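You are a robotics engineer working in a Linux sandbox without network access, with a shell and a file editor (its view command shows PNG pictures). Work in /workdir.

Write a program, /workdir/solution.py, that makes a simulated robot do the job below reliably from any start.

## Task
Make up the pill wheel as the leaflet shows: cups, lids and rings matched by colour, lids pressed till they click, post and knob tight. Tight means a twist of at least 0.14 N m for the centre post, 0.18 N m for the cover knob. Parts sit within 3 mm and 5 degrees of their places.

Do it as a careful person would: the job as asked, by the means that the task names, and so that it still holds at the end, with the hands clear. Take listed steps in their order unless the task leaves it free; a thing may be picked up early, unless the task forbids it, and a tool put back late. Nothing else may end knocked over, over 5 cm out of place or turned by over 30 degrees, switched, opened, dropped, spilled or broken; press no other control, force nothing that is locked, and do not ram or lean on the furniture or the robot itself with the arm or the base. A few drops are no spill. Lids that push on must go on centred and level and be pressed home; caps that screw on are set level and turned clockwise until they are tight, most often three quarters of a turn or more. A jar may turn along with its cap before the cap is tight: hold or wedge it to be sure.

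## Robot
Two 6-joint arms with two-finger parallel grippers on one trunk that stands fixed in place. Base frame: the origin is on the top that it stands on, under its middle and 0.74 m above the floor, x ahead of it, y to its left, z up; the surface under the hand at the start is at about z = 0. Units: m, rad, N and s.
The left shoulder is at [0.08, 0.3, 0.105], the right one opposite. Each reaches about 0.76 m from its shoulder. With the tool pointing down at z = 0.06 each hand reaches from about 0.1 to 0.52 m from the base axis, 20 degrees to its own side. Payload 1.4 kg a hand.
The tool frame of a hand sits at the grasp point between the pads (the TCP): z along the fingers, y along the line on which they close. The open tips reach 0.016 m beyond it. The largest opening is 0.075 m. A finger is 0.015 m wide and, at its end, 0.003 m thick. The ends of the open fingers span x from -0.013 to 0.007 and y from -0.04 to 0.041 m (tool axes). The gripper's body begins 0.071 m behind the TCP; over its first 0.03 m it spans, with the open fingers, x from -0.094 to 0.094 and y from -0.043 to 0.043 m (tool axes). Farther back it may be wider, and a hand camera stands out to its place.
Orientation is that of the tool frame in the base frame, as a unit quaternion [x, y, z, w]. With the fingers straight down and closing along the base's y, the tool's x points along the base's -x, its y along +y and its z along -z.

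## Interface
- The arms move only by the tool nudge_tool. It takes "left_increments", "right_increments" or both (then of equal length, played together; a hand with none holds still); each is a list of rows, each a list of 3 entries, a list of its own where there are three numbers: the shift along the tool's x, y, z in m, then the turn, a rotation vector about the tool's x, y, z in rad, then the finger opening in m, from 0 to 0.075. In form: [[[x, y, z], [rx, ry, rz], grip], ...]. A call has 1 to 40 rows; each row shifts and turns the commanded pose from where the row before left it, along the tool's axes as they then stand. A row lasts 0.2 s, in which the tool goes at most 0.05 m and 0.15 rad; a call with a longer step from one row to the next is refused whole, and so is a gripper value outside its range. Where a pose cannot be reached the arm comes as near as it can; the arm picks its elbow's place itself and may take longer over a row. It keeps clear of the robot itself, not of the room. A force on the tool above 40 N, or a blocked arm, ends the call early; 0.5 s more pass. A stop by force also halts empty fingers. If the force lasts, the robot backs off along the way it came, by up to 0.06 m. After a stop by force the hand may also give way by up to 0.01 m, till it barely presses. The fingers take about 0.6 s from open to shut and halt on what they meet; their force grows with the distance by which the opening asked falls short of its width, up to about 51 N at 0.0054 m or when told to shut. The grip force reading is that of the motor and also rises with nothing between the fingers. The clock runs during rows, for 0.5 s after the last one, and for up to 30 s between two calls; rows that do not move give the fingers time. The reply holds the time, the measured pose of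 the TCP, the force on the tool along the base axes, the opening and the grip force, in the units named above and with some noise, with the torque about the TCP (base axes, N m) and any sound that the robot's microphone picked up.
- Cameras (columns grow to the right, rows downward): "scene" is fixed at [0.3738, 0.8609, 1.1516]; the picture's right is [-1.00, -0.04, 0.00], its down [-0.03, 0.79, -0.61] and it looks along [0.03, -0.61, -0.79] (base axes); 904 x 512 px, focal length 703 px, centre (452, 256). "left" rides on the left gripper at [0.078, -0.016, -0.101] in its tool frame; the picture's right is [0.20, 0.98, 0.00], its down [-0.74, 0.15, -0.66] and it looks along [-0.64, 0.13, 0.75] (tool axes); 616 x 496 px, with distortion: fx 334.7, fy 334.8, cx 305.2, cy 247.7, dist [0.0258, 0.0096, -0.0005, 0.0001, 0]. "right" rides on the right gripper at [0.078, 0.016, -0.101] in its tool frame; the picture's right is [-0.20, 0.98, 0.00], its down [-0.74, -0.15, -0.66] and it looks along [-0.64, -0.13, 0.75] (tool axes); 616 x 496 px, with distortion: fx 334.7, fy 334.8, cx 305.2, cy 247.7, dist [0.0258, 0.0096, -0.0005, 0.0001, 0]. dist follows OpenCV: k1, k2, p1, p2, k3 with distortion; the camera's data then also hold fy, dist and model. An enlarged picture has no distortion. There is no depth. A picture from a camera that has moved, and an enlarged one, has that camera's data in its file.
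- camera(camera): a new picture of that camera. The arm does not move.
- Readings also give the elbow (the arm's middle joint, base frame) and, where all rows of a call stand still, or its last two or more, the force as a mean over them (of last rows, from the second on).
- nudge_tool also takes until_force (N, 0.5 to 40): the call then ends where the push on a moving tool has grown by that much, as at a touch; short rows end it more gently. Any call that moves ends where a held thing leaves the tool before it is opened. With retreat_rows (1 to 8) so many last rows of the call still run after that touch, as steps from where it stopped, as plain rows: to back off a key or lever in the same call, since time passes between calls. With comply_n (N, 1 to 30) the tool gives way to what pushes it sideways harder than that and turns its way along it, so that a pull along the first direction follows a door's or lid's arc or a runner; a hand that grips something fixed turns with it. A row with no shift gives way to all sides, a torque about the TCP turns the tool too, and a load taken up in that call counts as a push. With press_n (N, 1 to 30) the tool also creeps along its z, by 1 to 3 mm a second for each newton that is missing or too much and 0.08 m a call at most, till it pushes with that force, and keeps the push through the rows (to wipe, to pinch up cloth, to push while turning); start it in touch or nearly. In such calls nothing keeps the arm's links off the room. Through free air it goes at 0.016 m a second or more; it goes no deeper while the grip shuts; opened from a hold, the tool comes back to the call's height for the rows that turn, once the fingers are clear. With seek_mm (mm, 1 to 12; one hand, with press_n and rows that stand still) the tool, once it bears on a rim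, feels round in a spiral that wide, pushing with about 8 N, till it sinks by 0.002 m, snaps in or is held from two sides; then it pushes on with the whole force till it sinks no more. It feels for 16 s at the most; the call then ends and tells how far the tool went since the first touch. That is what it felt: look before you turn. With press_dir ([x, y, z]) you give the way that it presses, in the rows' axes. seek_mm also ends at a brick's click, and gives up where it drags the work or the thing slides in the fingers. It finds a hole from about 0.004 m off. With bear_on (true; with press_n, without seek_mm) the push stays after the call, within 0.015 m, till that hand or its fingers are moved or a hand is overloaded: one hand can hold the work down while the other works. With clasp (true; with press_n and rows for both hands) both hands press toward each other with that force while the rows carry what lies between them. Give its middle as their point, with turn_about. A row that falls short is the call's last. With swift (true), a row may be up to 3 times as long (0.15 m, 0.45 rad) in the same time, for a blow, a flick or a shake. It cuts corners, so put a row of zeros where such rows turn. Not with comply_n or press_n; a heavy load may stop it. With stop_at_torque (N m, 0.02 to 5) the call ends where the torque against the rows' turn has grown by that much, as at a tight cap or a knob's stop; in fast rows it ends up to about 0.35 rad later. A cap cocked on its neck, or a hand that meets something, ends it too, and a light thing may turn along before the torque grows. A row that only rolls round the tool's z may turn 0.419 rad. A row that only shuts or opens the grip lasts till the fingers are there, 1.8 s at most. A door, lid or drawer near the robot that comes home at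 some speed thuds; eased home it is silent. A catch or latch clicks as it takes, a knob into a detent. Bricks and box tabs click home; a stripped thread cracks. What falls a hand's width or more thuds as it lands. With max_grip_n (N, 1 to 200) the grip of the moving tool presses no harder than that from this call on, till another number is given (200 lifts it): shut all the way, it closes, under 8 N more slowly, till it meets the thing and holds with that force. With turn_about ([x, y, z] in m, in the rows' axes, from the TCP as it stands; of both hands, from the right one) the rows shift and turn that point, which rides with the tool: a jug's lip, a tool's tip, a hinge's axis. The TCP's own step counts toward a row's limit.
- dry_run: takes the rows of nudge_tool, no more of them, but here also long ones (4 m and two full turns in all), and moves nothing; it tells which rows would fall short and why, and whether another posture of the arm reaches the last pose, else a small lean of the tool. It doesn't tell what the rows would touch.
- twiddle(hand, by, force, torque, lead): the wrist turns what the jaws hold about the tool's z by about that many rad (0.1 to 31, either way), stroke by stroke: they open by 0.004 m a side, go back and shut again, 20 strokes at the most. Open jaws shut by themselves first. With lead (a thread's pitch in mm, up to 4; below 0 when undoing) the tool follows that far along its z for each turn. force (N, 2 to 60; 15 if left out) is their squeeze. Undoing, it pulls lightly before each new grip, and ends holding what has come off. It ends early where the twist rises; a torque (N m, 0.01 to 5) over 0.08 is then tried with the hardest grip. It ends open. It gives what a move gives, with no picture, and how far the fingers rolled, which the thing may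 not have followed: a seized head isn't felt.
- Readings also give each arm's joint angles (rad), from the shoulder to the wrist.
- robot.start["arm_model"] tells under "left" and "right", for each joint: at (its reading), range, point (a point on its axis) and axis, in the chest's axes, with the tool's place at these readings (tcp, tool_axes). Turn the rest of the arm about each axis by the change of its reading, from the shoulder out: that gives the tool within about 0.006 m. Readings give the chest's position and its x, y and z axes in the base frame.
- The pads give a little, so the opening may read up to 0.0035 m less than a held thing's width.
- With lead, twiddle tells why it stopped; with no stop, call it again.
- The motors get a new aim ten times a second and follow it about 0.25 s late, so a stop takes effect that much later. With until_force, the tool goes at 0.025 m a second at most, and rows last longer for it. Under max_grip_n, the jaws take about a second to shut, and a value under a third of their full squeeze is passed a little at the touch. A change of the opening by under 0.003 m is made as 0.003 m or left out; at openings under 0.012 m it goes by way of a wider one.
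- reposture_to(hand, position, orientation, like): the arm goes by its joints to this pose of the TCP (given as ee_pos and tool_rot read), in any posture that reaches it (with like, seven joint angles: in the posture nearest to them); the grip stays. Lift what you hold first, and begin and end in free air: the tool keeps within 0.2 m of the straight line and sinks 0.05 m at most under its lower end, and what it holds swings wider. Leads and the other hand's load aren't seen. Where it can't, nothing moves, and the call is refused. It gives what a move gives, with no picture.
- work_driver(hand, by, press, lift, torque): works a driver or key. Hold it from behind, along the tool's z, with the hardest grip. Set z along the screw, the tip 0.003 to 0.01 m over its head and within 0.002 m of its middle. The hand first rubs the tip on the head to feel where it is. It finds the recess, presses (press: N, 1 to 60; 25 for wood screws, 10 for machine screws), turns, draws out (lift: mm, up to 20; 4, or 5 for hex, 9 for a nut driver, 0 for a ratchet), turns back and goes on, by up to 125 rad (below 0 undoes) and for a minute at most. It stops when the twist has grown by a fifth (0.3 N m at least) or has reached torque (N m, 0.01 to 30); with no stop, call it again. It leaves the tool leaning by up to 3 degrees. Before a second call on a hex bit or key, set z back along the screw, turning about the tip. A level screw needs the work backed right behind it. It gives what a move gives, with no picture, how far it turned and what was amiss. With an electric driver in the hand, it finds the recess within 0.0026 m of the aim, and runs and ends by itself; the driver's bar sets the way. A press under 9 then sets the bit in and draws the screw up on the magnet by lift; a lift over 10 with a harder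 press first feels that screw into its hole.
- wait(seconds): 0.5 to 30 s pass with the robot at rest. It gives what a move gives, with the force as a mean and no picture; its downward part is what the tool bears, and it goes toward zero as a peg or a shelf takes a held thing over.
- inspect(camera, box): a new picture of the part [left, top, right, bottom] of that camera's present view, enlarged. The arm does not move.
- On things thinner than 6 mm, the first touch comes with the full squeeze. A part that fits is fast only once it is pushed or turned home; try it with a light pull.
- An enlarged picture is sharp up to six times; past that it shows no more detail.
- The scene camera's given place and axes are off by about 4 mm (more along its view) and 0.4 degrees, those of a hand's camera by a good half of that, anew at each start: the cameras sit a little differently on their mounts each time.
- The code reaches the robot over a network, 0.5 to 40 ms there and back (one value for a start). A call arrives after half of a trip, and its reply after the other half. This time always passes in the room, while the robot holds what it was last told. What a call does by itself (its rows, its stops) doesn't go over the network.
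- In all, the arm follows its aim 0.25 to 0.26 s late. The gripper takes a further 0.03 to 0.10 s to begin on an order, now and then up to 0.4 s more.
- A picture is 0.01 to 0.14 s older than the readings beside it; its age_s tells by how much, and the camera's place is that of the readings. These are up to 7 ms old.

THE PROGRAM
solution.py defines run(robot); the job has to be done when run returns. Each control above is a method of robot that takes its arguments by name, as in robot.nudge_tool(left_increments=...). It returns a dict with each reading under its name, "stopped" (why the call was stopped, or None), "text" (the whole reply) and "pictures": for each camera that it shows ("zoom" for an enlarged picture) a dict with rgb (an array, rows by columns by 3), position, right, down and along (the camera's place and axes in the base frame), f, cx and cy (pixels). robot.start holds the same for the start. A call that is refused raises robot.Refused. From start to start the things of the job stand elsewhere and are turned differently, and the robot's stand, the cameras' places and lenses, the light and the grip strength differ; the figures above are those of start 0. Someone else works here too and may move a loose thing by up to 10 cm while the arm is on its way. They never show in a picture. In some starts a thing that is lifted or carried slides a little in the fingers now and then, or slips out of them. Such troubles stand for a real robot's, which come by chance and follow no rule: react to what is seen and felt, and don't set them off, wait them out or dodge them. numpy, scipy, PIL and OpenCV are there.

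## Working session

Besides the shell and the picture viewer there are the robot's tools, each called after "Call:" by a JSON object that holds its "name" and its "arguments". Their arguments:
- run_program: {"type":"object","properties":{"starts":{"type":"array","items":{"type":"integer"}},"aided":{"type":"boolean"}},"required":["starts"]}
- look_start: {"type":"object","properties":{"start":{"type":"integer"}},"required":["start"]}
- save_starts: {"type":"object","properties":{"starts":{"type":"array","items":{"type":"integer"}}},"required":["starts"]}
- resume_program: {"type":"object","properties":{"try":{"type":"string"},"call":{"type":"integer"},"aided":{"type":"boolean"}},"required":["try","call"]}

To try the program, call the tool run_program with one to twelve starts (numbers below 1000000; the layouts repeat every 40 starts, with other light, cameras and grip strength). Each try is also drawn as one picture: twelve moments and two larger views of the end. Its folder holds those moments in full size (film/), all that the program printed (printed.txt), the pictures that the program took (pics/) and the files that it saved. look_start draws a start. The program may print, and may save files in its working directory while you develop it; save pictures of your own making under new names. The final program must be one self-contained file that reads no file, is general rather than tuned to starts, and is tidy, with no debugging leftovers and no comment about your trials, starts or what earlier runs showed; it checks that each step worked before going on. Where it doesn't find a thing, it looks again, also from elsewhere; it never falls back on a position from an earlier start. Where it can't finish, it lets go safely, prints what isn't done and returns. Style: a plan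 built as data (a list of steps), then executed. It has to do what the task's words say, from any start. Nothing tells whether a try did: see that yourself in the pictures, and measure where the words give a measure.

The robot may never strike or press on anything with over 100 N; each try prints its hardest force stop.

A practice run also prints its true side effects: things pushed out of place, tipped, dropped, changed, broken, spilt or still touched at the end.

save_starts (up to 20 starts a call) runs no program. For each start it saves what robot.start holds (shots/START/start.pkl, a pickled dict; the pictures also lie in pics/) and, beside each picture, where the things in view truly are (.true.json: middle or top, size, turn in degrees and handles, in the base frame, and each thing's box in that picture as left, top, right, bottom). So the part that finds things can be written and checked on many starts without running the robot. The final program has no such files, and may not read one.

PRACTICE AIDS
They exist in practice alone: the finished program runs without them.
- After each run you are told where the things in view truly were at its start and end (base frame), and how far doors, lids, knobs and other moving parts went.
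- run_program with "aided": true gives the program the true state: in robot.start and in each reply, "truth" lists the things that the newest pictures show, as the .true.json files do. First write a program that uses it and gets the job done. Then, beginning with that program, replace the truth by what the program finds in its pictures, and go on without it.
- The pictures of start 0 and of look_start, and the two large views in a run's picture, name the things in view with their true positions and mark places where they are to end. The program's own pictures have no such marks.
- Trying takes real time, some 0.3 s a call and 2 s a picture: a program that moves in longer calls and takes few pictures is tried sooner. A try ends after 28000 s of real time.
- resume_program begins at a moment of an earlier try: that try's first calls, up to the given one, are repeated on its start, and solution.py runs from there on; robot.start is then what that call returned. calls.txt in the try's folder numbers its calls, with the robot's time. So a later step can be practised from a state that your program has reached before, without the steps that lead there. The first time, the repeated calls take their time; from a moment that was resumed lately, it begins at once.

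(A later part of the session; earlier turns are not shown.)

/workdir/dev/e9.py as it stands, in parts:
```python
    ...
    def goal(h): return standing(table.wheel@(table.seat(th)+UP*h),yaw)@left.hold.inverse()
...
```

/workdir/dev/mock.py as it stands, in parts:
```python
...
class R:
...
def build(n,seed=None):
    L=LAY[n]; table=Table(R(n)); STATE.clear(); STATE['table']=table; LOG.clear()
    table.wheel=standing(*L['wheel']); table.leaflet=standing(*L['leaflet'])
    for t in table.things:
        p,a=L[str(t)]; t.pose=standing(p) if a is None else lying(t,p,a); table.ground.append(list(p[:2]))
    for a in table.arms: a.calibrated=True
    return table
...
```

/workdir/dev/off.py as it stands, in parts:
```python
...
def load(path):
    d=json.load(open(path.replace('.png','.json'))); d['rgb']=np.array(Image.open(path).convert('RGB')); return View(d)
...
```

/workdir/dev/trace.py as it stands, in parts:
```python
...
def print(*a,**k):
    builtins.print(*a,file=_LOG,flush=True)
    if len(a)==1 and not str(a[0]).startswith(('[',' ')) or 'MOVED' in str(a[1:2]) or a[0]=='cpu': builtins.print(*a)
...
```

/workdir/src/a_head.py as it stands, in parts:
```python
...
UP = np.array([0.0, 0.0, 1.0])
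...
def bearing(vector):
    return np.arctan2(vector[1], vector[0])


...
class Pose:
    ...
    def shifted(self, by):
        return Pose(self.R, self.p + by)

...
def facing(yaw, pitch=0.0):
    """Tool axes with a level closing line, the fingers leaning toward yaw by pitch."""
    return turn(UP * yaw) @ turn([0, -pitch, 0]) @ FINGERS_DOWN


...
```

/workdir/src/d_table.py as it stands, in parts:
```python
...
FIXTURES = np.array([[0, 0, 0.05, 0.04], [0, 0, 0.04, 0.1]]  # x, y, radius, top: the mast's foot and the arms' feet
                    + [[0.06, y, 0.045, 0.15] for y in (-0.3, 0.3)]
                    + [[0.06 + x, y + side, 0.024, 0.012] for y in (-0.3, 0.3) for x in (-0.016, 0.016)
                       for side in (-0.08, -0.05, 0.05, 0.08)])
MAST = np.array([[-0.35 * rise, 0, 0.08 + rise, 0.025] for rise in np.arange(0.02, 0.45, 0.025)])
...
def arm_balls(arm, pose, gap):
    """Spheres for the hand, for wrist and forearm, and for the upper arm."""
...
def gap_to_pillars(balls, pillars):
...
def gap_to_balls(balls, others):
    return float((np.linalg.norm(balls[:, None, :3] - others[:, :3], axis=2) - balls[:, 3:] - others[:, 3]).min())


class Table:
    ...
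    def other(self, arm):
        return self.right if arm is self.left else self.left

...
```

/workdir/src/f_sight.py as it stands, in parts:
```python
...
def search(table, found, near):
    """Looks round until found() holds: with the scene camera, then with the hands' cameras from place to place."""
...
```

Call:
{"name": "run_program", "arguments": {"starts": [25], "aided": true}}

```text
start 25: the program ran to its end; ended at 53 s after 631 calls; force stops 0; side effects: none; picture: runs/028_start25/film.png
truly, at the start (base frame, m): pill wheel base middle [0.418, 0.124, 0.013], turned -138.0 degrees; red pill cup middle [0.599, 0.182, 0.014], turned -160.0 degrees; orange pill cup middle [0.454, 0.402, 0.014], turned 137.0 degrees; yellow pill cup middle [0.769, 0.323, 0.014], turned 30.0 degrees; green pill cup middle [0.762, 0.445, 0.014], turned -127.0 degrees; blue pill cup middle [0.524, 0.272, 0.014], turned -55.0 degrees; purple pill cup middle [0.65, 0.297, 0.014], turned -71.0 degrees; pink pill cup middle [0.52, 0.471, 0.014], turned -135.0 degrees; clear cover middle [0.75, 0.02, 0.029], turned -40.0 degrees; red cup lid middle [0.213, 0.15, 0.006], turned -152.0 degrees; orange cup lid middle [0.153, -0.034, 0.006], turned -40.0 degrees; yellow cup lid middle [0.281, -0.042, 0.006], turned 152.0 degrees; green cup lid middle [0.192, -0.115, 0.006], turned 135.0 degrees; blue cup lid middle [0.102, -0.143, 0.006], turned 130.0 degrees; purple cup lid middle [0.254, 0.047, 0.006], turned 121.0 degrees; pink cup lid middle [0.316, 0.028, 0.006], turned -144.0 degrees
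truly, at the end (base frame, m): pill wheel base middle [0.418, 0.124, 0.013], turned -138.0 degrees; red pill cup middle [0.599, 0.182, 0.014], turned -160.0 degrees; orange pill cup middle [0.454, 0.402, 0.014], turned 137.0 degrees; yellow pill cup middle [0.769, 0.323, 0.014], turned 30.0 degrees; green pill cup middle [0.762, 0.445, 0.014], turned -127.0 degrees; blue pill cup middle [0.524, 0.272, 0.014], turned -55.0 degrees; purple pill cup middle [0.65, 0.297, 0.014], turned -71.0 degrees; pink pill cup middle [0.52, 0.471, 0.014], turned -135.0 degrees; clear cover middle [0.75, 0.02, 0.029], turned -40.0 degrees; red cup lid middle [0.213, 0.15, 0.006], turned -152.0 degrees; orange cup lid middle [0.153, -0.034, 0.006], turned -40.0 degrees; yellow cup lid middle [0.281, -0.042, 0.006], turned 152.0 degrees; green cup lid middle [0.192, -0.115, 0.006], turned 135.0 degrees; blue cup lid middle [0.102, -0.143, 0.006], turned 130.0 degrees; purple cup lid middle [0.254, 0.047, 0.006], turned 121.0 degrees; pink cup lid middle [0.316, 0.028, 0.006], turned -144.0 degrees
, 17, 18, 19, 20, 21, 22 (row 4: the arm would meet the robot's body; short by 0.038 m and 0.349 rad; another posture of the arm reaches the last pose)", 'truth': [{'name': 'pill wheel base', 'centre': [0.418, 0.124, 0.013], 'size': [0.2, 0.2, 0.025], 'yaw': -138.0, 'tilt': 0, 'foot_top_z': [0.0, 0.025]}, {'name': 'red pill cup', 'centre': [0.599, 0.182, 0.014], 'size': [0.035, 0.035, 0.028], 'yaw': -160.0, 'tilt': 0, 'foot_top_z': [0.0, 0.028]}, {'name': 'orange pill cup', 'centre': [0.454, 0.402, 0.014], 'size': [0.035, 0.035, 0.028], 'yaw': 137.0, 'tilt': 0, 'foot_top_z': [0.0, 0.028]}, {'name': 'yellow pill cup', 'centre': [0.769, 0.323, 0.014], 'size': [0.035, 0.035, 0.028], 'yaw': 30.0,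 'tilt': 0, 'foot_top_z': [0.0, 0.028]}, {'name': 'green pill cup', 'centre': [0.762, 0.445, 0.014], 'size': [0.035, 0.035, 0.028], 'yaw': -127.0, 'tilt': 0, 'foot_top_z': [0.0, 0.028]}, {'name': 'blue pill cup', 'centre': [0.524, 0.272, 0.014], 'size': [0.035, 0.035, 0.028], 'yaw': -55.0, 'tilt': 0, 'foot_top_z': [0.0, 0.028]}, {'name': 'purple pill cup', 'centre': [0.65, 0.297, 0.014], 'size': [0.035, 0.035, 0.028], 'yaw': -71.0, 'tilt': 0, 'foot_top_z': [0.0, 0.028]}, {'name': 'pink pill cup', 'centre': [0.52, 0.471, 0.014], 'size': [0.035, 0.035, 0.028], 'yaw': -135.0, 'tilt': 0, 'foot_top_z': [0.0, 0.028]}, {'name': 'clear cover', 'centre': [0.75, 0.02, 0.029], 'size': [0.169, 0.169, 0.057], 'yaw': -40.0, 'tilt': 0, 'foot_top_z': [0.0, 0.057]}, {'name': 'red cup lid', 'centre': [0.213, 0.15, 0.006], 'size': [0.036, 0.036, 0.011], 'yaw': -152.0, 'tilt': 0, 'foot_top_z': [0.0, 0.011]}, {'name': 'orange cup lid', 'centre': [0.153, -0.034, 0.006], 'size': [0.036, 0.036, 0.011], 'yaw': -40.0, 'tilt': 0, 'foot_top_z': [0.0, 0.011]}, {'name': 'yellow cup lid', 'centre': [0.281, -0.042, 0.006], 'size': [0.036, 0.036, 0.011], 'yaw': 152.0, 'tilt': 0, 'foot_top_z': [0.0, 0.011]}, {'name': 'green cup lid', 'centre': [0.192, -0.115, 0.006], 'size': [0.036, 0.036, 0.011], 'yaw': 135.0, 'tilt': 0, 'foot_top_z': [0.0, 0.011]}, {'name': 'blue cup lid', 'centre': [0.102, -0.143, 0.006], 'size': [0.036, 0.036, 0.011], 'yaw': 130.0, 'tilt': 0, 'foot_top_z': [0.0, 0.011]}, {'name': 'purple cup lid', 'centre': [0.254, 0.047, 0.006], 'size': [0.036, 0.036, 0.011], 'yaw': 121.0, 'tilt': 0, 'foot_top_z': [0.0, 0.011]}, {'name': 'pink cup lid', 'centre': [0.316, 0.028, 0.006], 'size': [0.036, 0.036, 0.011], 'yaw': -144.0, 'tilt': 0, 'foot_top_z': [0.0, 0.011]}]}
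626 every row is in reach
```

```bash
cd /workdir; cat > /tmp/t.py <<'EOF'
import pickle,re,collections,numpy as np
D=pickle.load(open('/workdir/runs/028_start25/dry.pkl','rb'))
print(collections.Counter(re.sub(r'[-0-9., ]+',' ',d[4])[:140] for d in D))
for side in('left','right'):
    cells=collections.defaultdict(dict)
    for s,x,y,yaw,t,_ in D:
        if s!=side: continue
        m=re.search(r'\(row (\d+): ([^;]*)',t)
        k='.' if not m else ('B' if 'body' in m[2] else 'O' if 'other' in m[2] else 'S' if 'itself' in m[2] else 'J')
        if m and int(m[1])<=6: k=k.lower()
        cells[(round(x,2),round(y,2))][round(np.degrees(yaw))]=k
    print(side)
    for y in sorted({k[1] for k in cells},reverse=True):
        print('%5.2f'%y,' | '.join(''.join(cells.get((x,y),{}).get(a,' ') for a in range(0,360,30)) for x in sorted({k[0] for k in cells})))
    print(sorted({k[0] for k in cells}))
EOF
python /tmp/t.py
```

```text
Counter({'every row is in reach': 403, "left hand would fall short: row (row : the arm would meet the robot's body; short by m and rad; no clear posture reaches the last pose from ": 79, "right hand would fall short: row (row : the arm would meet the robot's body; short by m and rad; no clear posture reaches the last pose from": 79, "left hand would fall short: row (row : the arm would meet the robot's body; short by m and rad; another posture of the arm reaches the last ": 30, "right hand would fall short: row (row : the arm would meet the robot's body; short by m and rad; another posture of the arm reaches the last": 30, 'right hand would fall short: row (row : the arm would meet the other arm; short by m and rad; no clear posture reaches the last pose from he': 3, 'left hand would fall short: row (row : the arm would meet the other arm; short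 by m and rad; no clear posture reaches the last pose from her': 2})
left
 0.20    bbbbbbb.. | b   BBb  BBB | b            |              |       b    . | .BB   bBBB . | ...B   ...B.
 0.16     bbbbbbb. | B   .bbbbb.. | B    BB.B.BB | BB   BBBBB.B | BB    BBBB.. | ...   B...B. | ...    .....
 0.12 .   bbbbb    | .   bbbb   B | .    .b   B. | .B   B.B.B.. | ..    ...... | ...   ...... | ...   ......
 0.08      bbb     |      bb      | B            | .    B    BB | ..    B  ... | ..    ...... | ...   ......
 0.04              |              |              |              | B.       B.. | ..    ...... | ..    ......
 0.00              |              |              |              |  .      BB.. | ..    .B.... | ..    ......
-0.04              |              |              | B            | ..     B...  | ..    ...... | ..    ......
-0.08            b |           bb | B      BB  b | .B     BB. . | ..    B..... | ..    ...... | ..    ......
-0.12 .          . | .          . | .    b..   o | ..   B.B   B | ..    .o   . | ..    ..     |  .    ..    
-0.16              |              |      .       |  B   B       |  .           |              |             
[-0.06, -0.02, 0.02, 0.06, 0.1, 0.14, 0.18]
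right
 0.16              |              |        .     |        B   B |            . |              |             
 0.12 ..           | ..           | .o   ..b     | .B   o.B   . | ..   o.    . | .    ..    . |      ..    .
 0.08  b           |  bb          | Bb  BB       | .. .BB     B | ......B    . | .......    . | .......    .
 0.04              |              |              | B            | . ..BB     . | .......    . | .......    .
-0.00              |              |              |              |  ..BB      . | .....B.    . | .......    .
-0.04              |              |              |              | B..B       . | .......    . | .......    .
-0.08      bbb     |       bb     | B            | .BB    B     | ....  B    . | .......    . | .......   ..
-0.12 .   bbbbb    | .B   bbbb    | ..B   b.     | ...B.B.B   B | .......    . | .......   .. | .......   ..
-0.16  .bbbbbbb    | B..bbbbb.    | BBB.B.BB     | BB.BBBBB   B | B..BBBB    B | ..B...B   .. | ......    ..
-0.20  ..bbbbbbb   | bBBB  bBB    | b            |              |  .    b      | .. BBBb   BB | ..B...   B..
[-0.06, -0.02, 0.02, 0.06, 0.1, 0.14, 0.18]
```

```bash
cd /workdir; cat > dev/body.py <<'EOF'
import sys; sys.argv=['x']
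exec(open('/workdir/dev/mock.py').read().split("if __name__")[0])
import re
D=pickle.load(open('/workdir/runs/028_start25/dry.pkl','rb')); t=build(25); A={'left':t.left,'right':t.right}
H=[0.08]+list(np.arange(0.075,-0.001,-0.005))
S=[]
for s,x,y,yaw,txt,o in D:
    m=re.search(r'\(row (\d+): ([^;]*)',txt); goal=Pose(facing(yaw),np.array([x,y,0.019])); o=Pose(np.array(o[0]),np.array(o[1]))
    if not m: S.append((s,goal,0,o))
    elif int(m[1])>=6:
        k=int(m[1])-6; S.append((s,goal.shifted(UP*H[k]),(1 if 'body' in m[2] else 2)*(1 if k else -1),o))
        if k: S.append((s,goal.shifted(UP*H[k-1]),0,o))
def gaps(s,p,o):
    a=A[s]; h,f,u=arm_balls(a,p,0.05); own=np.array([[0.06,0.3*a.sign,0.045,0.15]]); oth=own*[1,-1,1,1]
    ob=np.vstack(arm_balls(t.other(a),o,0.075))
    return np.array([[gap_to_balls(b,MAST),gap_to_pillars(b,FIXTURES[:2]),gap_to_pillars(b,own),gap_to_pillars(b,oth),gap_to_balls(b,ob)] for b in (h,f)])*1000
if __name__=='__main__':
    ok=np.array([gaps(s,p,o) for s,p,k,o in S if k==0]); print('least gaps of passing\n',ok.min(0))
    for s,p,k,o in S:
        if k and s=='left': print(k,(p.p*1000).round(),round(np.degrees(bearing(-p.R[:,0]))),gaps(s,p,o).round().astype(int).tolist())
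EOF
python dev/body.py
```

```text
least gaps of passing
 [[-3.49 -1.09  8.24 23.24 46.46]
 [ 4.19 47.43 67.3  39.08 28.06]]
1 [-20. 120.  54.] -30 [[25, 9, 104, 296, 310], [6, 82, 138, 273, 261]]
1 [-20. 160.  29.] 0 [[87, 69, 48, 366, 387], [54, 79, 71, 330, 326]]
-1 [-20. 200.  99.] 0 [[126, 120, 10, 406, 405], [100, 160, 93, 385, 346]]
1 [-20. 200.  84.] 120 [[110, 119, 25, 375, 372], [149, 203, 87, 458, 427]]
1 [-20. 200.  59.] 150 [[136, 124, 35, 410, 413], [135, 180, 84, 441, 422]]
1 [-20. 200.  59.] -90 [[79, 75, 38, 363, 373], [45, 109, 103, 346, 329]]
1 [-20. 200.  69.] -60 [[79, 78, 40, 361, 370], [53, 116, 97, 345, 322]]
1 [-20. 200.  64.] -30 [[105, 89, 32, 376, 386], [73, 118, 78, 355, 335]]
-1 [  20. -120.   99.] 150 [[16, 35, 309, 106, 99], [24, 138, 175, 134, 84]]
-2 [  20. -120.   99.] -30 [[51, 55, 334, 63, 68], [72, 163, 176, 91, 12]]
1 [ 20. -80.  69.] 0 [[19, 2, 286, 126, 144], [74, 111, 175, 109, 79]]
1 [ 20. -80.  64.] -150 [[16, 1, 262, 117, 137], [16, 107, 175, 110, 87]]
1 [ 20. -80.  39.] -120 [[24, 10, 236, 87, 111], [23, 93, 175, 77, 68]]
1 [20. 80. 64.] 0 [[19, 0, 126, 286, 300], [51, 96, 155, 253, 236]]
1 [ 20. 120.  59.] -60 [[21, 7, 89, 277, 291], [25, 88, 151, 255, 240]]
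1 [ 20. 160.  69.] 0 [[91, 76, 46, 366, 375], [91, 121, 90, 332, 309]]
1 [ 20. 160.  69.] 150 [[94, 81, 47, 372, 374], [74, 133, 91, 375, 352]]
1 [ 20. 160.  69.] 180 [[86, 73, 55, 368, 382], [50, 122, 108, 354, 332]]
1 [ 20. 160.  64.] -120 [[41, 44, 9, 321, 332], [14, 96, 127, 305, 286]]
1 [ 20. 160.  69.] -60 [[56, 46, 64, 317, 327], [46, 102, 121, 296, 274]]
1 [ 20. 160.  74.] -30 [[81, 64, 54, 336, 344], [73, 115, 110, 312, 287]]
-1 [ 20. 200.  99.] 0 [[133, 121, 6, 406, 404], [128, 166, 90, 378, 339]]
1 [  60. -160.   74.] 30 [[100, 83, 339, 50, 54], [94, 153, 176, 77, 33]]
1 [  60. -160.   74.] 150 [[60, 57, 339, 56, 77], [47, 134, 176, 77, 31]]
1 [  60. -120.   49.] 150 [[20, 15, 299, 95, 122], [42, 92, 175, 89, 73]]
1 [  60. -120.   24.] -150 [[66, 43, 305, 66, 93], [39, 100, 176, 40, 39]]
1 [  60. -120.   24.] -30 [[50, 46, 334, 66, 93], [87, 122, 176, 40, 40]]
1 [ 60. -80.  34.] 30 [[34, 12, 260, 112, 130], [82, 87, 175, 118, 114]]
1 [ 60. -80.  34.] -150 [[30, 10, 266, 104, 128], [39, 81, 175, 78, 72]]
1 [ 60. -80.  24.] -120 [[40, 16, 236, 78, 104], [48, 85, 175, 56, 55]]
1 [ 60. -40.  59.] 0 [[15, 6, 246, 166, 186], [89, 106, 176, 145, 128]]
1 [60. 80. 29.] 150 [[31, 10, 104, 294, 313], [6, 58, 125, 272, 269]]
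1 [60. 80. 44.] -60 [[24, 3, 102, 237, 255], [63, 82, 160, 213, 205]]
1 [60. 80. 29.] -30 [[35, 12, 135, 260, 280], [76, 78, 151, 228, 227]]
1 [ 60. 120.  24.] 30 [[21, 22, 66, 305, 321], [104, 98, 86, 311, 310]]
1 [ 60. 120.  29.] 150 [[65, 45, 66, 334, 351], [37, 69, 88, 312, 309]]
1 [ 60. 120.  49.] -150 [[20, 15, 76, 299, 314], [8, 78, 135, 271, 261]]
1 [ 60. 120.  39.] -90 [[20, 9, 34, 279, 297], [37, 70, 147, 244, 237]]
1 [ 60. 160.  74.] 0 [[100, 90, 46, 366, 376], [136, 148, 98, 340, 315]]
1 [ 60. 160.  74.] 30 [[64, 86, 28, 346, 347], [145, 156, 82, 361, 335]]
1 [ 60. 160.  79.] 150 [[104, 88, 28, 374, 378], [80, 133, 86, 362, 333]]
1 [ 60. 160.  69.] 180 [[87, 73, 46, 366, 377], [56, 113, 95, 339, 316]]
1 [ 60. 160.  69.] -150 [[60, 55, 48, 339, 348], [41, 105, 110, 315, 293]]
1 [ 60. 160.  59.] -120 [[58, 49, 8, 317, 329], [40, 92, 116, 294, 279]]
1 [ 60. 160.  64.] -90 [[56, 51, 8, 319, 330], [60, 100, 123, 288, 270]]
1 [ 60. 160.  74.] -30 [[100, 83, 56, 339, 347], [116, 134, 113, 317, 292]]
-2 [ 100. -120.   99.] -150 [[90, 76, 319, 63, 68], [74, 163, 176, 91, 12]]
1 [100. -80.  54.] 180 [[24, 10, 286, 126, 147], [65, 95, 175, 101, 84]]
1 [100. -40.  59.] -150 [[18, 2, 239, 136, 153], [61, 96, 175, 119, 99]]
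1 [100.   0.  59.] -120 [[19, 2, 166, 158, 174], [65, 96, 176, 142, 123]]
1 [100.   0.  29.] -90 [[35, 11, 154, 160, 184], [77, 80, 175, 130, 129]]
1 [100.  40.  19.] 0 [[-4, 9, 170, 249, 277], [112, 101, 159, 224, 228]]
1 [100.  40.  29.] -90 [[35, 11, 114, 199, 222], [70, 75, 171, 168, 168]]
1 [100.  80.  54.] 180 [[24, 10, 126, 286, 303], [39, 84, 151, 251, 238]]
1 [100. 160.  69.] 0 [[108, 111, 55, 368, 382], [179, 176, 108, 354, 333]]
1 [100. 160.  69.] 30 [[79, 86, 47, 342, 344], [188, 185, 91, 375, 353]]
1 [100. 160.  69.] 180 [[97, 81, 46, 366, 375], [84, 118, 90, 332, 309]]
1 [100. 160.  69.] -150 [[77, 69, 54, 336, 345], [75, 112, 107, 311, 289]]
1 [100. 160.  69.] -120 [[79, 71, 34, 317, 327], [84, 113, 121, 296, 275]]
1 [100. 160.  59.] -90 [[80, 65, 5, 319, 331], [103, 115, 124, 292, 277]]
-1 [100. 200.  99.] 180 [[138, 126, 6, 406, 404], [120, 163, 90, 378, 339]]
1 [140.   0.  39.] -150 [[30, 14, 219, 177, 197], [77, 85, 176, 154, 149]]
1 [140. 160.  29.] 180 [[108, 90, 48, 366, 388], [114, 110, 71, 330, 327]]
1 [140. 160.  24.] -60 [[135, 108, 16, 329, 349], [162, 148, 127, 315, 315]]
1 [140. 200.  59.] 30 [[132, 121, 35, 380, 385], [247, 237, 84, 441, 424]]
1 [140. 200.  84.] 60 [[143, 136, 25, 361, 359], [254, 252, 87, 458, 429]]
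-1 [140. 200.  99.] 180 [[154, 140, 10, 406, 406], [162, 184, 93, 385, 346]]
1 [140. 200.  59.] -150 [[129, 112, 32, 376, 387], [142, 145, 75, 354, 337]]
1 [140. 200.  69.] -120 [[133, 118, 40, 361, 371], [151, 155, 97, 345, 324]]
1 [140. 200.  59.] -90 [[134, 116, 8, 363, 374], [169, 164, 103, 346, 330]]
1 [180. 200.  69.] 90 [[204, 186, 33, 375, 379], [267, 258, 84, 472, 444]]
1 [180. 200.  39.] -60 [[189, 166, 9, 378, 394], [220, 205, 125, 381, 376]]
```

```bash
cd /workdir; cat > dev/body2.py <<'EOF'
__name__='x'; exec(open('/workdir/dev/body.py').read())
from scipy.optimize import minimize
data=[]
for s,p,k,o in S:
    if abs(k)==2: continue
    h,f,u=arm_balls(A[s],p,0.05); data.append((np.vstack([h,f]),k!=0,p,s))
def model(q):
    cx,cy,cz,R,mr,mt,m2=q
    balls=np.array([[cx,cy,cz,R],[cx,-cy,cz,R]]); mast=MAST+[0,0,0,m2]
    return np.array([[gap_to_balls(b,balls),gap_to_pillars(b,np.array([[0,0,mr,mt]])),gap_to_balls(b,mast)] for b,_,_,_ in data])
y=np.array([d[1] for d in data])
def loss(q):
    g=model(q).min(1); return np.sum(np.logaddexp(0,np.where(y,g,-g)/0.0015))
for q0 in ([0.06,0.224,-0.04,0.1,0.06,0.11,0.0],[0.06,0.3,0.0,0.16,0.06,0.11,0.0]):
    r=minimize(loss,q0,method='Nelder-Mead',options=dict(maxfev=700,xatol=3e-4,fatol=0.05,initial_simplex=np.vstack([q0,q0+0.012*np.eye(7)]))); G=model(r.x); g=G.min(1)
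    print(r.x*1000,r.fun,'wrong',np.sum((g<0)!=y),'of',len(y))
    for j in range(3):
        m=G.argmin(1)==j; print(j,'blocked up to',np.sort(g[y&m])[-4:]*1000,'passed down to',np.sort(g[~y&m])[:4]*1000)
EOF
OMP_NUM_THREADS=1 python dev/body2.py
```

```text
[ 60.86 249.23  36.13  70.24  71.39  25.14  11.5 ] 647.3960212185568 wrong 151 of 673
0 blocked up to [27.05 29.41 36.99 36.99] passed down to [-17.89 -17.89  -7.4   -7.4 ]
1 blocked up to [2.74 2.74 3.51 3.51] passed down to [-2.28 -0.93 -0.93 -0.65]
2 blocked up to [12.79 12.79 18.07 18.07] passed down to [-14.99 -13.7  -10.92 -10.92]
[ 61.17 247.71  35.28  69.49  55.78  78.55   5.37] 565.238844639026 wrong 142 of 673
0 blocked up to [27.7  29.94 36.74 36.74] passed down to [-18.1  -18.1   -7.15  -7.15]
1 blocked up to [10.3  10.3  12.89 12.89] passed down to [-4.37 -4.37 -4.37 -4.37]
2 blocked up to [ 8.01  8.2  10.65 10.65] passed down to [-8.86 -7.57 -4.79 -4.79]
```

```bash
cd /workdir; cat > dev/body3.py <<'EOF'
__name__='x'; exec(open('/workdir/dev/body.py').read())
from scipy.optimize import minimize
data=[(p,k!=0,s) for s,p,k,o in S if abs(k)!=2 and (gaps(s,p,o)[:,:2].min()>24) and not (abs(k)==1 and k<0)]
Rs=np.array([d[0].R for d in data]); Ps=np.array([d[0].p for d in data]); y=np.array([d[1] for d in data]); print(len(y),y.sum())
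def model(q):
    px,pz,w,y0,z0,R,py=q
    out=[]
    for sy in (-1,1):
        P=Ps+Rs@np.array([px,sy*py,pz]); d=np.stack([np.abs(P[:,0]-0.06)-w,y0-np.abs(P[:,1]),P[:,2]-z0],1)
        out.append(np.linalg.norm(np.maximum(d,0),axis=1)-R)
    return np.min(out,0)
def loss(q):
    g=model(q); return np.sum(np.logaddexp(0,np.where(y,g,-g)/0.001))
best=[]
rng=np.random.default_rng(0)
for i in range(12):
    q0=np.array([-0.01,0,0.03,0.2,0.012,0.07,0.01])+rng.normal(0,0.012,7)
    r=minimize(loss,q0,method='Nelder-Mead',options=dict(maxfev=4000,xatol=1e-4,fatol=0.02)); best.append((r.fun,r.x))
for f,x in sorted(best,key=lambda b:b[0])[:3]:
    g=model(x); print(x*1000,round(f,1),'wrong',np.sum((g<0)!=y),'blocked up to',np.sort(g[y])[-6:]*1000,'passed down to',np.sort(g[~y])[:6]*1000)
x=sorted(best,key=lambda b:b[0])[0][1]; g=model(x)
for i in np.argsort(-np.where(y,g,-g))[:14]: print(data[i][2],y[i],(Ps[i]*1000).round(),round(np.degrees(bearing(-Rs[i][:,0]))),round(g[i]*1000))
EOF
OMP_NUM_THREADS=1 python dev/body3.py; python - <<'EOF'
import pickle,numpy as np
LAY=pickle.load(open('/workdir/dev/layouts.pkl','rb'))
out=[]
for n in range(40):
    for k,v in LAY[n].items():
        if k in('wheel','leaflet'): continue
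        p=np.array(v[0]); d=np.hypot(max(abs(p[0]-0.06)-0.03,0),max(0.2-abs(p[1]),abs(p[1])-0.4,0))
        if d<0.085 or np.hypot(p[0],p[1])<0.11: out.append((round(d*1000),round(np.hypot(p[0],p[1])*1000),n,k,(p[:2]*1000).round().tolist()))
for o in sorted(out): print(o)
EOF
```

```text
472 77
[ -8.31  13.95 176.11 125.49  84.98  -0.71  -0.68] 151.2 wrong 77 blocked up to [0.71 1.46 1.46 1.46 1.46 1.46] passed down to [0.71 0.71 0.71 0.71 0.71 0.71]
[  6.14  -6.67 102.91 128.43  90.67  -1.08  68.7 ] 171.7 wrong 77 blocked up to [1.08 1.08 1.08 1.08 1.08 1.08] passed down to [1.08 1.08 1.08 1.08 1.08 1.08]
[ -5.88  16.    -8.73 240.73  -6.07  93.34  26.97] 517.4 wrong 75 blocked up to [28.02 28.02 29.38 31.86 33.53 33.53] passed down to [-22.45 -22.45 -12.45 -12.45  -8.43  -8.43]
right True [ 60. 120.  24.] 30 1
left True [  60. -120.   24.] -30 1
left True [  60. -120.   24.] -150 1
left True [ 60. 120.  29.] 150 1
right True [  60. -120.   24.] -150 1
left True [-20. 200.  59.] -90 1
left True [-20. 200.  59.] 150 1
left True [-20. 160.  29.] 0 1
right True [ 140. -160.   29.] 180 1
right True [ 140. -200.   69.] 90 1
left True [100. 160.  59.] -90 1
left True [100. 160.  69.] -120 1
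right True [ 140. -200.   59.] 150 1
left True [ 20. 160.  69.] 0 1
(28, 253, 19, 'yellow lid', [118.0, 224.0])
(30, 199, 23, 'blue lid', [100.0, -172.0])
(30, 229, 32, 'purple lid', [120.0, 195.0])
(30, 437, 10, 'orange cup', [109.0, 423.0])
(36, 166, 14, 'blue lid', [25.0, -164.0])
(36, 446, 32, 'blue cup', [105.0, 433.0])
(37, 178, 3, 'green lid', [0.0, -178.0])
(43, 192, 33, 'yellow lid', [107.0, 160.0])
(43, 219, 5, 'green lid', [127.0, -179.0])
(46, 213, 15, 'blue lid', [126.0, -172.0])
(49, 245, 3, 'purple lid', [139.0, -202.0])
(50, 153, 39, 'blue lid', [16.0, -152.0])
(51, 416, 26, 'pink cup', [141.0, 391.0])
(54, 221, 29, 'blue lid', [137.0, -174.0])
(56, 156, 11, 'blue lid', [-4.0, -156.0])
(57, 280, 39, 'green lid', [147.0, -238.0])
(58, 176, 25, 'blue lid', [102.0, -143.0])
(61, 260, 36, 'yellow lid', [151.0, 212.0])
(64, 337, 29, 'orange cup', [154.0, 300.0])
(66, 268, 3, 'blue lid', [-36.0, -266.0])
(66, 271, 20, 'green lid', [156.0, -221.0])
(67, 222, 37, 'purple lid', [148.0, 166.0])
(67, 254, 31, 'blue lid', [157.0, -200.0])
(70, 190, 13, 'purple lid', [127.0, 141.0])
(70, 365, 8, 'orange cup', [160.0, 328.0])
(72, 163, 19, 'purple lid', [100.0, 129.0])
(72, 303, 9, 'yellow lid', [162.0, 256.0])
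(72, 432, 6, 'pink cup', [162.0, 401.0])
(74, 146, 19, 'blue lid', [74.0, -126.0])
(74, 150, 24, 'blue lid', [-22.0, -148.0])
(74, 216, 14, 'purple lid', [149.0, 156.0])
(79, 153, 22, 'blue lid', [94.0, -121.0])
(81, 180, 29, 'yellow lid', [127.0, 128.0])
(81, 287, 11, 'green lid', [171.0, -230.0])
(82, 434, 19, 'red cup', [172.0, 398.0])
(83, 177, 0, 'red lid', [125.0, -125.0])
(84, 305, 18, 'blue lid', [174.0, -251.0])
(114, 107, 3, 'yellow lid', [64.0, -86.0])
(118, 100, 33, 'purple lid', [57.0, 82.0])
(125, 107, 3, 'red lid', [-42.0, -98.0])
(134, 89, 17, 'blue lid', [60.0, 66.0])
(145, 108, 21, 'blue lid', [93.0, 55.0])
(153, 102, 11, 'purple lid', [91.0, 47.0])
(155, 102, 19, 'red lid', [91.0, -45.0])
(177, 110, 4, 'blue lid', [107.0, 24.0])
(180, 104, 5, 'blue lid', [102.0, -20.0])
(185, 109, 9, 'blue lid', [108.0, -16.0])
(198, 100, 17, 'purple lid', [100.0, -2.0])
```

```bash
cd /workdir; cat > dev/body3.py <<'EOF'
__name__='x'; exec(open('/workdir/dev/body.py').read())
from scipy.optimize import differential_evolution
data=[]
for s,p,k,o in S:
    g=gaps(s,p,o)
    if abs(k)!=2 and k>=0 and g[:,:2].min()>24 and g[0,2:4].min()>12: data.append((p,k!=0,s))
Rs=np.array([d[0].R for d in data]); Ps=np.array([d[0].p for d in data]); y=np.array([d[1] for d in data]); print(len(y),y.sum())
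def model(q):
    px,pz,py,top,R,w,r0=q
    out=[]
    for sy in (-1,0,1):
        P=Ps+Rs@np.array([px,sy*py,pz]); d=np.stack([np.hypot(P[:,0]-0.06,np.maximum(np.abs(np.abs(P[:,1])-0.3)-w,0))-r0,P[:,2]-top],1)
        out.append(np.linalg.norm(np.maximum(d,0),axis=1)+np.minimum(d.max(1),0)-R)
    return np.min(out,0)
def loss(q):
    g=model(q); return np.sum(np.minimum(np.logaddexp(0,np.where(y,g,-g)/0.001),6)*np.where(y,2,1))
for seed in (0,1):
    r=differential_evolution(loss,[(-0.08,0.08),(-0.15,0.02),(0,0.1),(-0.05,0.2),(0,0.12),(0,0.12),(0,0.12)],seed=seed,maxiter=150,popsize=20,tol=1e-4); x=r.x
    g=model(x); print(x*1000,round(r.fun,1),'wrong',np.sum((g<0)!=y),'blocked up to',np.sort(g[y])[-6:]*1000,'passed down to',np.sort(g[~y])[:6]*1000)
for i in np.argsort(-np.where(y,g,-g))[:14]: print(data[i][2],y[i],(Ps[i]*1000).round(),round(np.degrees(bearing(-Rs[i][:,0]))),round(g[i]*1000))
EOF
OMP_NUM_THREADS=1 python dev/body3.py
```

```text
454 68
[ -13.63 -110.17   19.33  163.95   20.22   73.01   62.61] 241.9 wrong 54 blocked up to [10.96 10.96 21.59 23.66 30.01 30.01] passed down to [-20.98 -20.98 -10.   -10.   -10.    -9.81]
[ -13.63 -131.28   19.33  185.06   20.22   73.01   62.61] 241.9 wrong 54 blocked up to [10.96 10.96 21.59 23.66 30.01 30.01] passed down to [-20.98 -20.98 -10.   -10.   -10.    -9.81]
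right True [ 140. -160.   24.] 60 30
left True [140. 160.  24.] -60 30
right True [ 180. -200.   74.] -90 24
left True [180. 200.  69.] 90 22
left False [100. 200.  19.] -30 -21
right False [ 100. -200.   19.] 30 -21
left True [140. 200.  84.] 60 11
right True [ 140. -200.   84.] -60 11
right True [ -20. -200.   84.] -120 11
left True [-20. 200.  84.] 120 11
right False [ 140. -200.   64.] 150 -10
left False [140. 200.  64.] -150 -10
right False [ -20. -200.   64.] 30 -10
left False [ 60. 160.  19.] -60 -10
```

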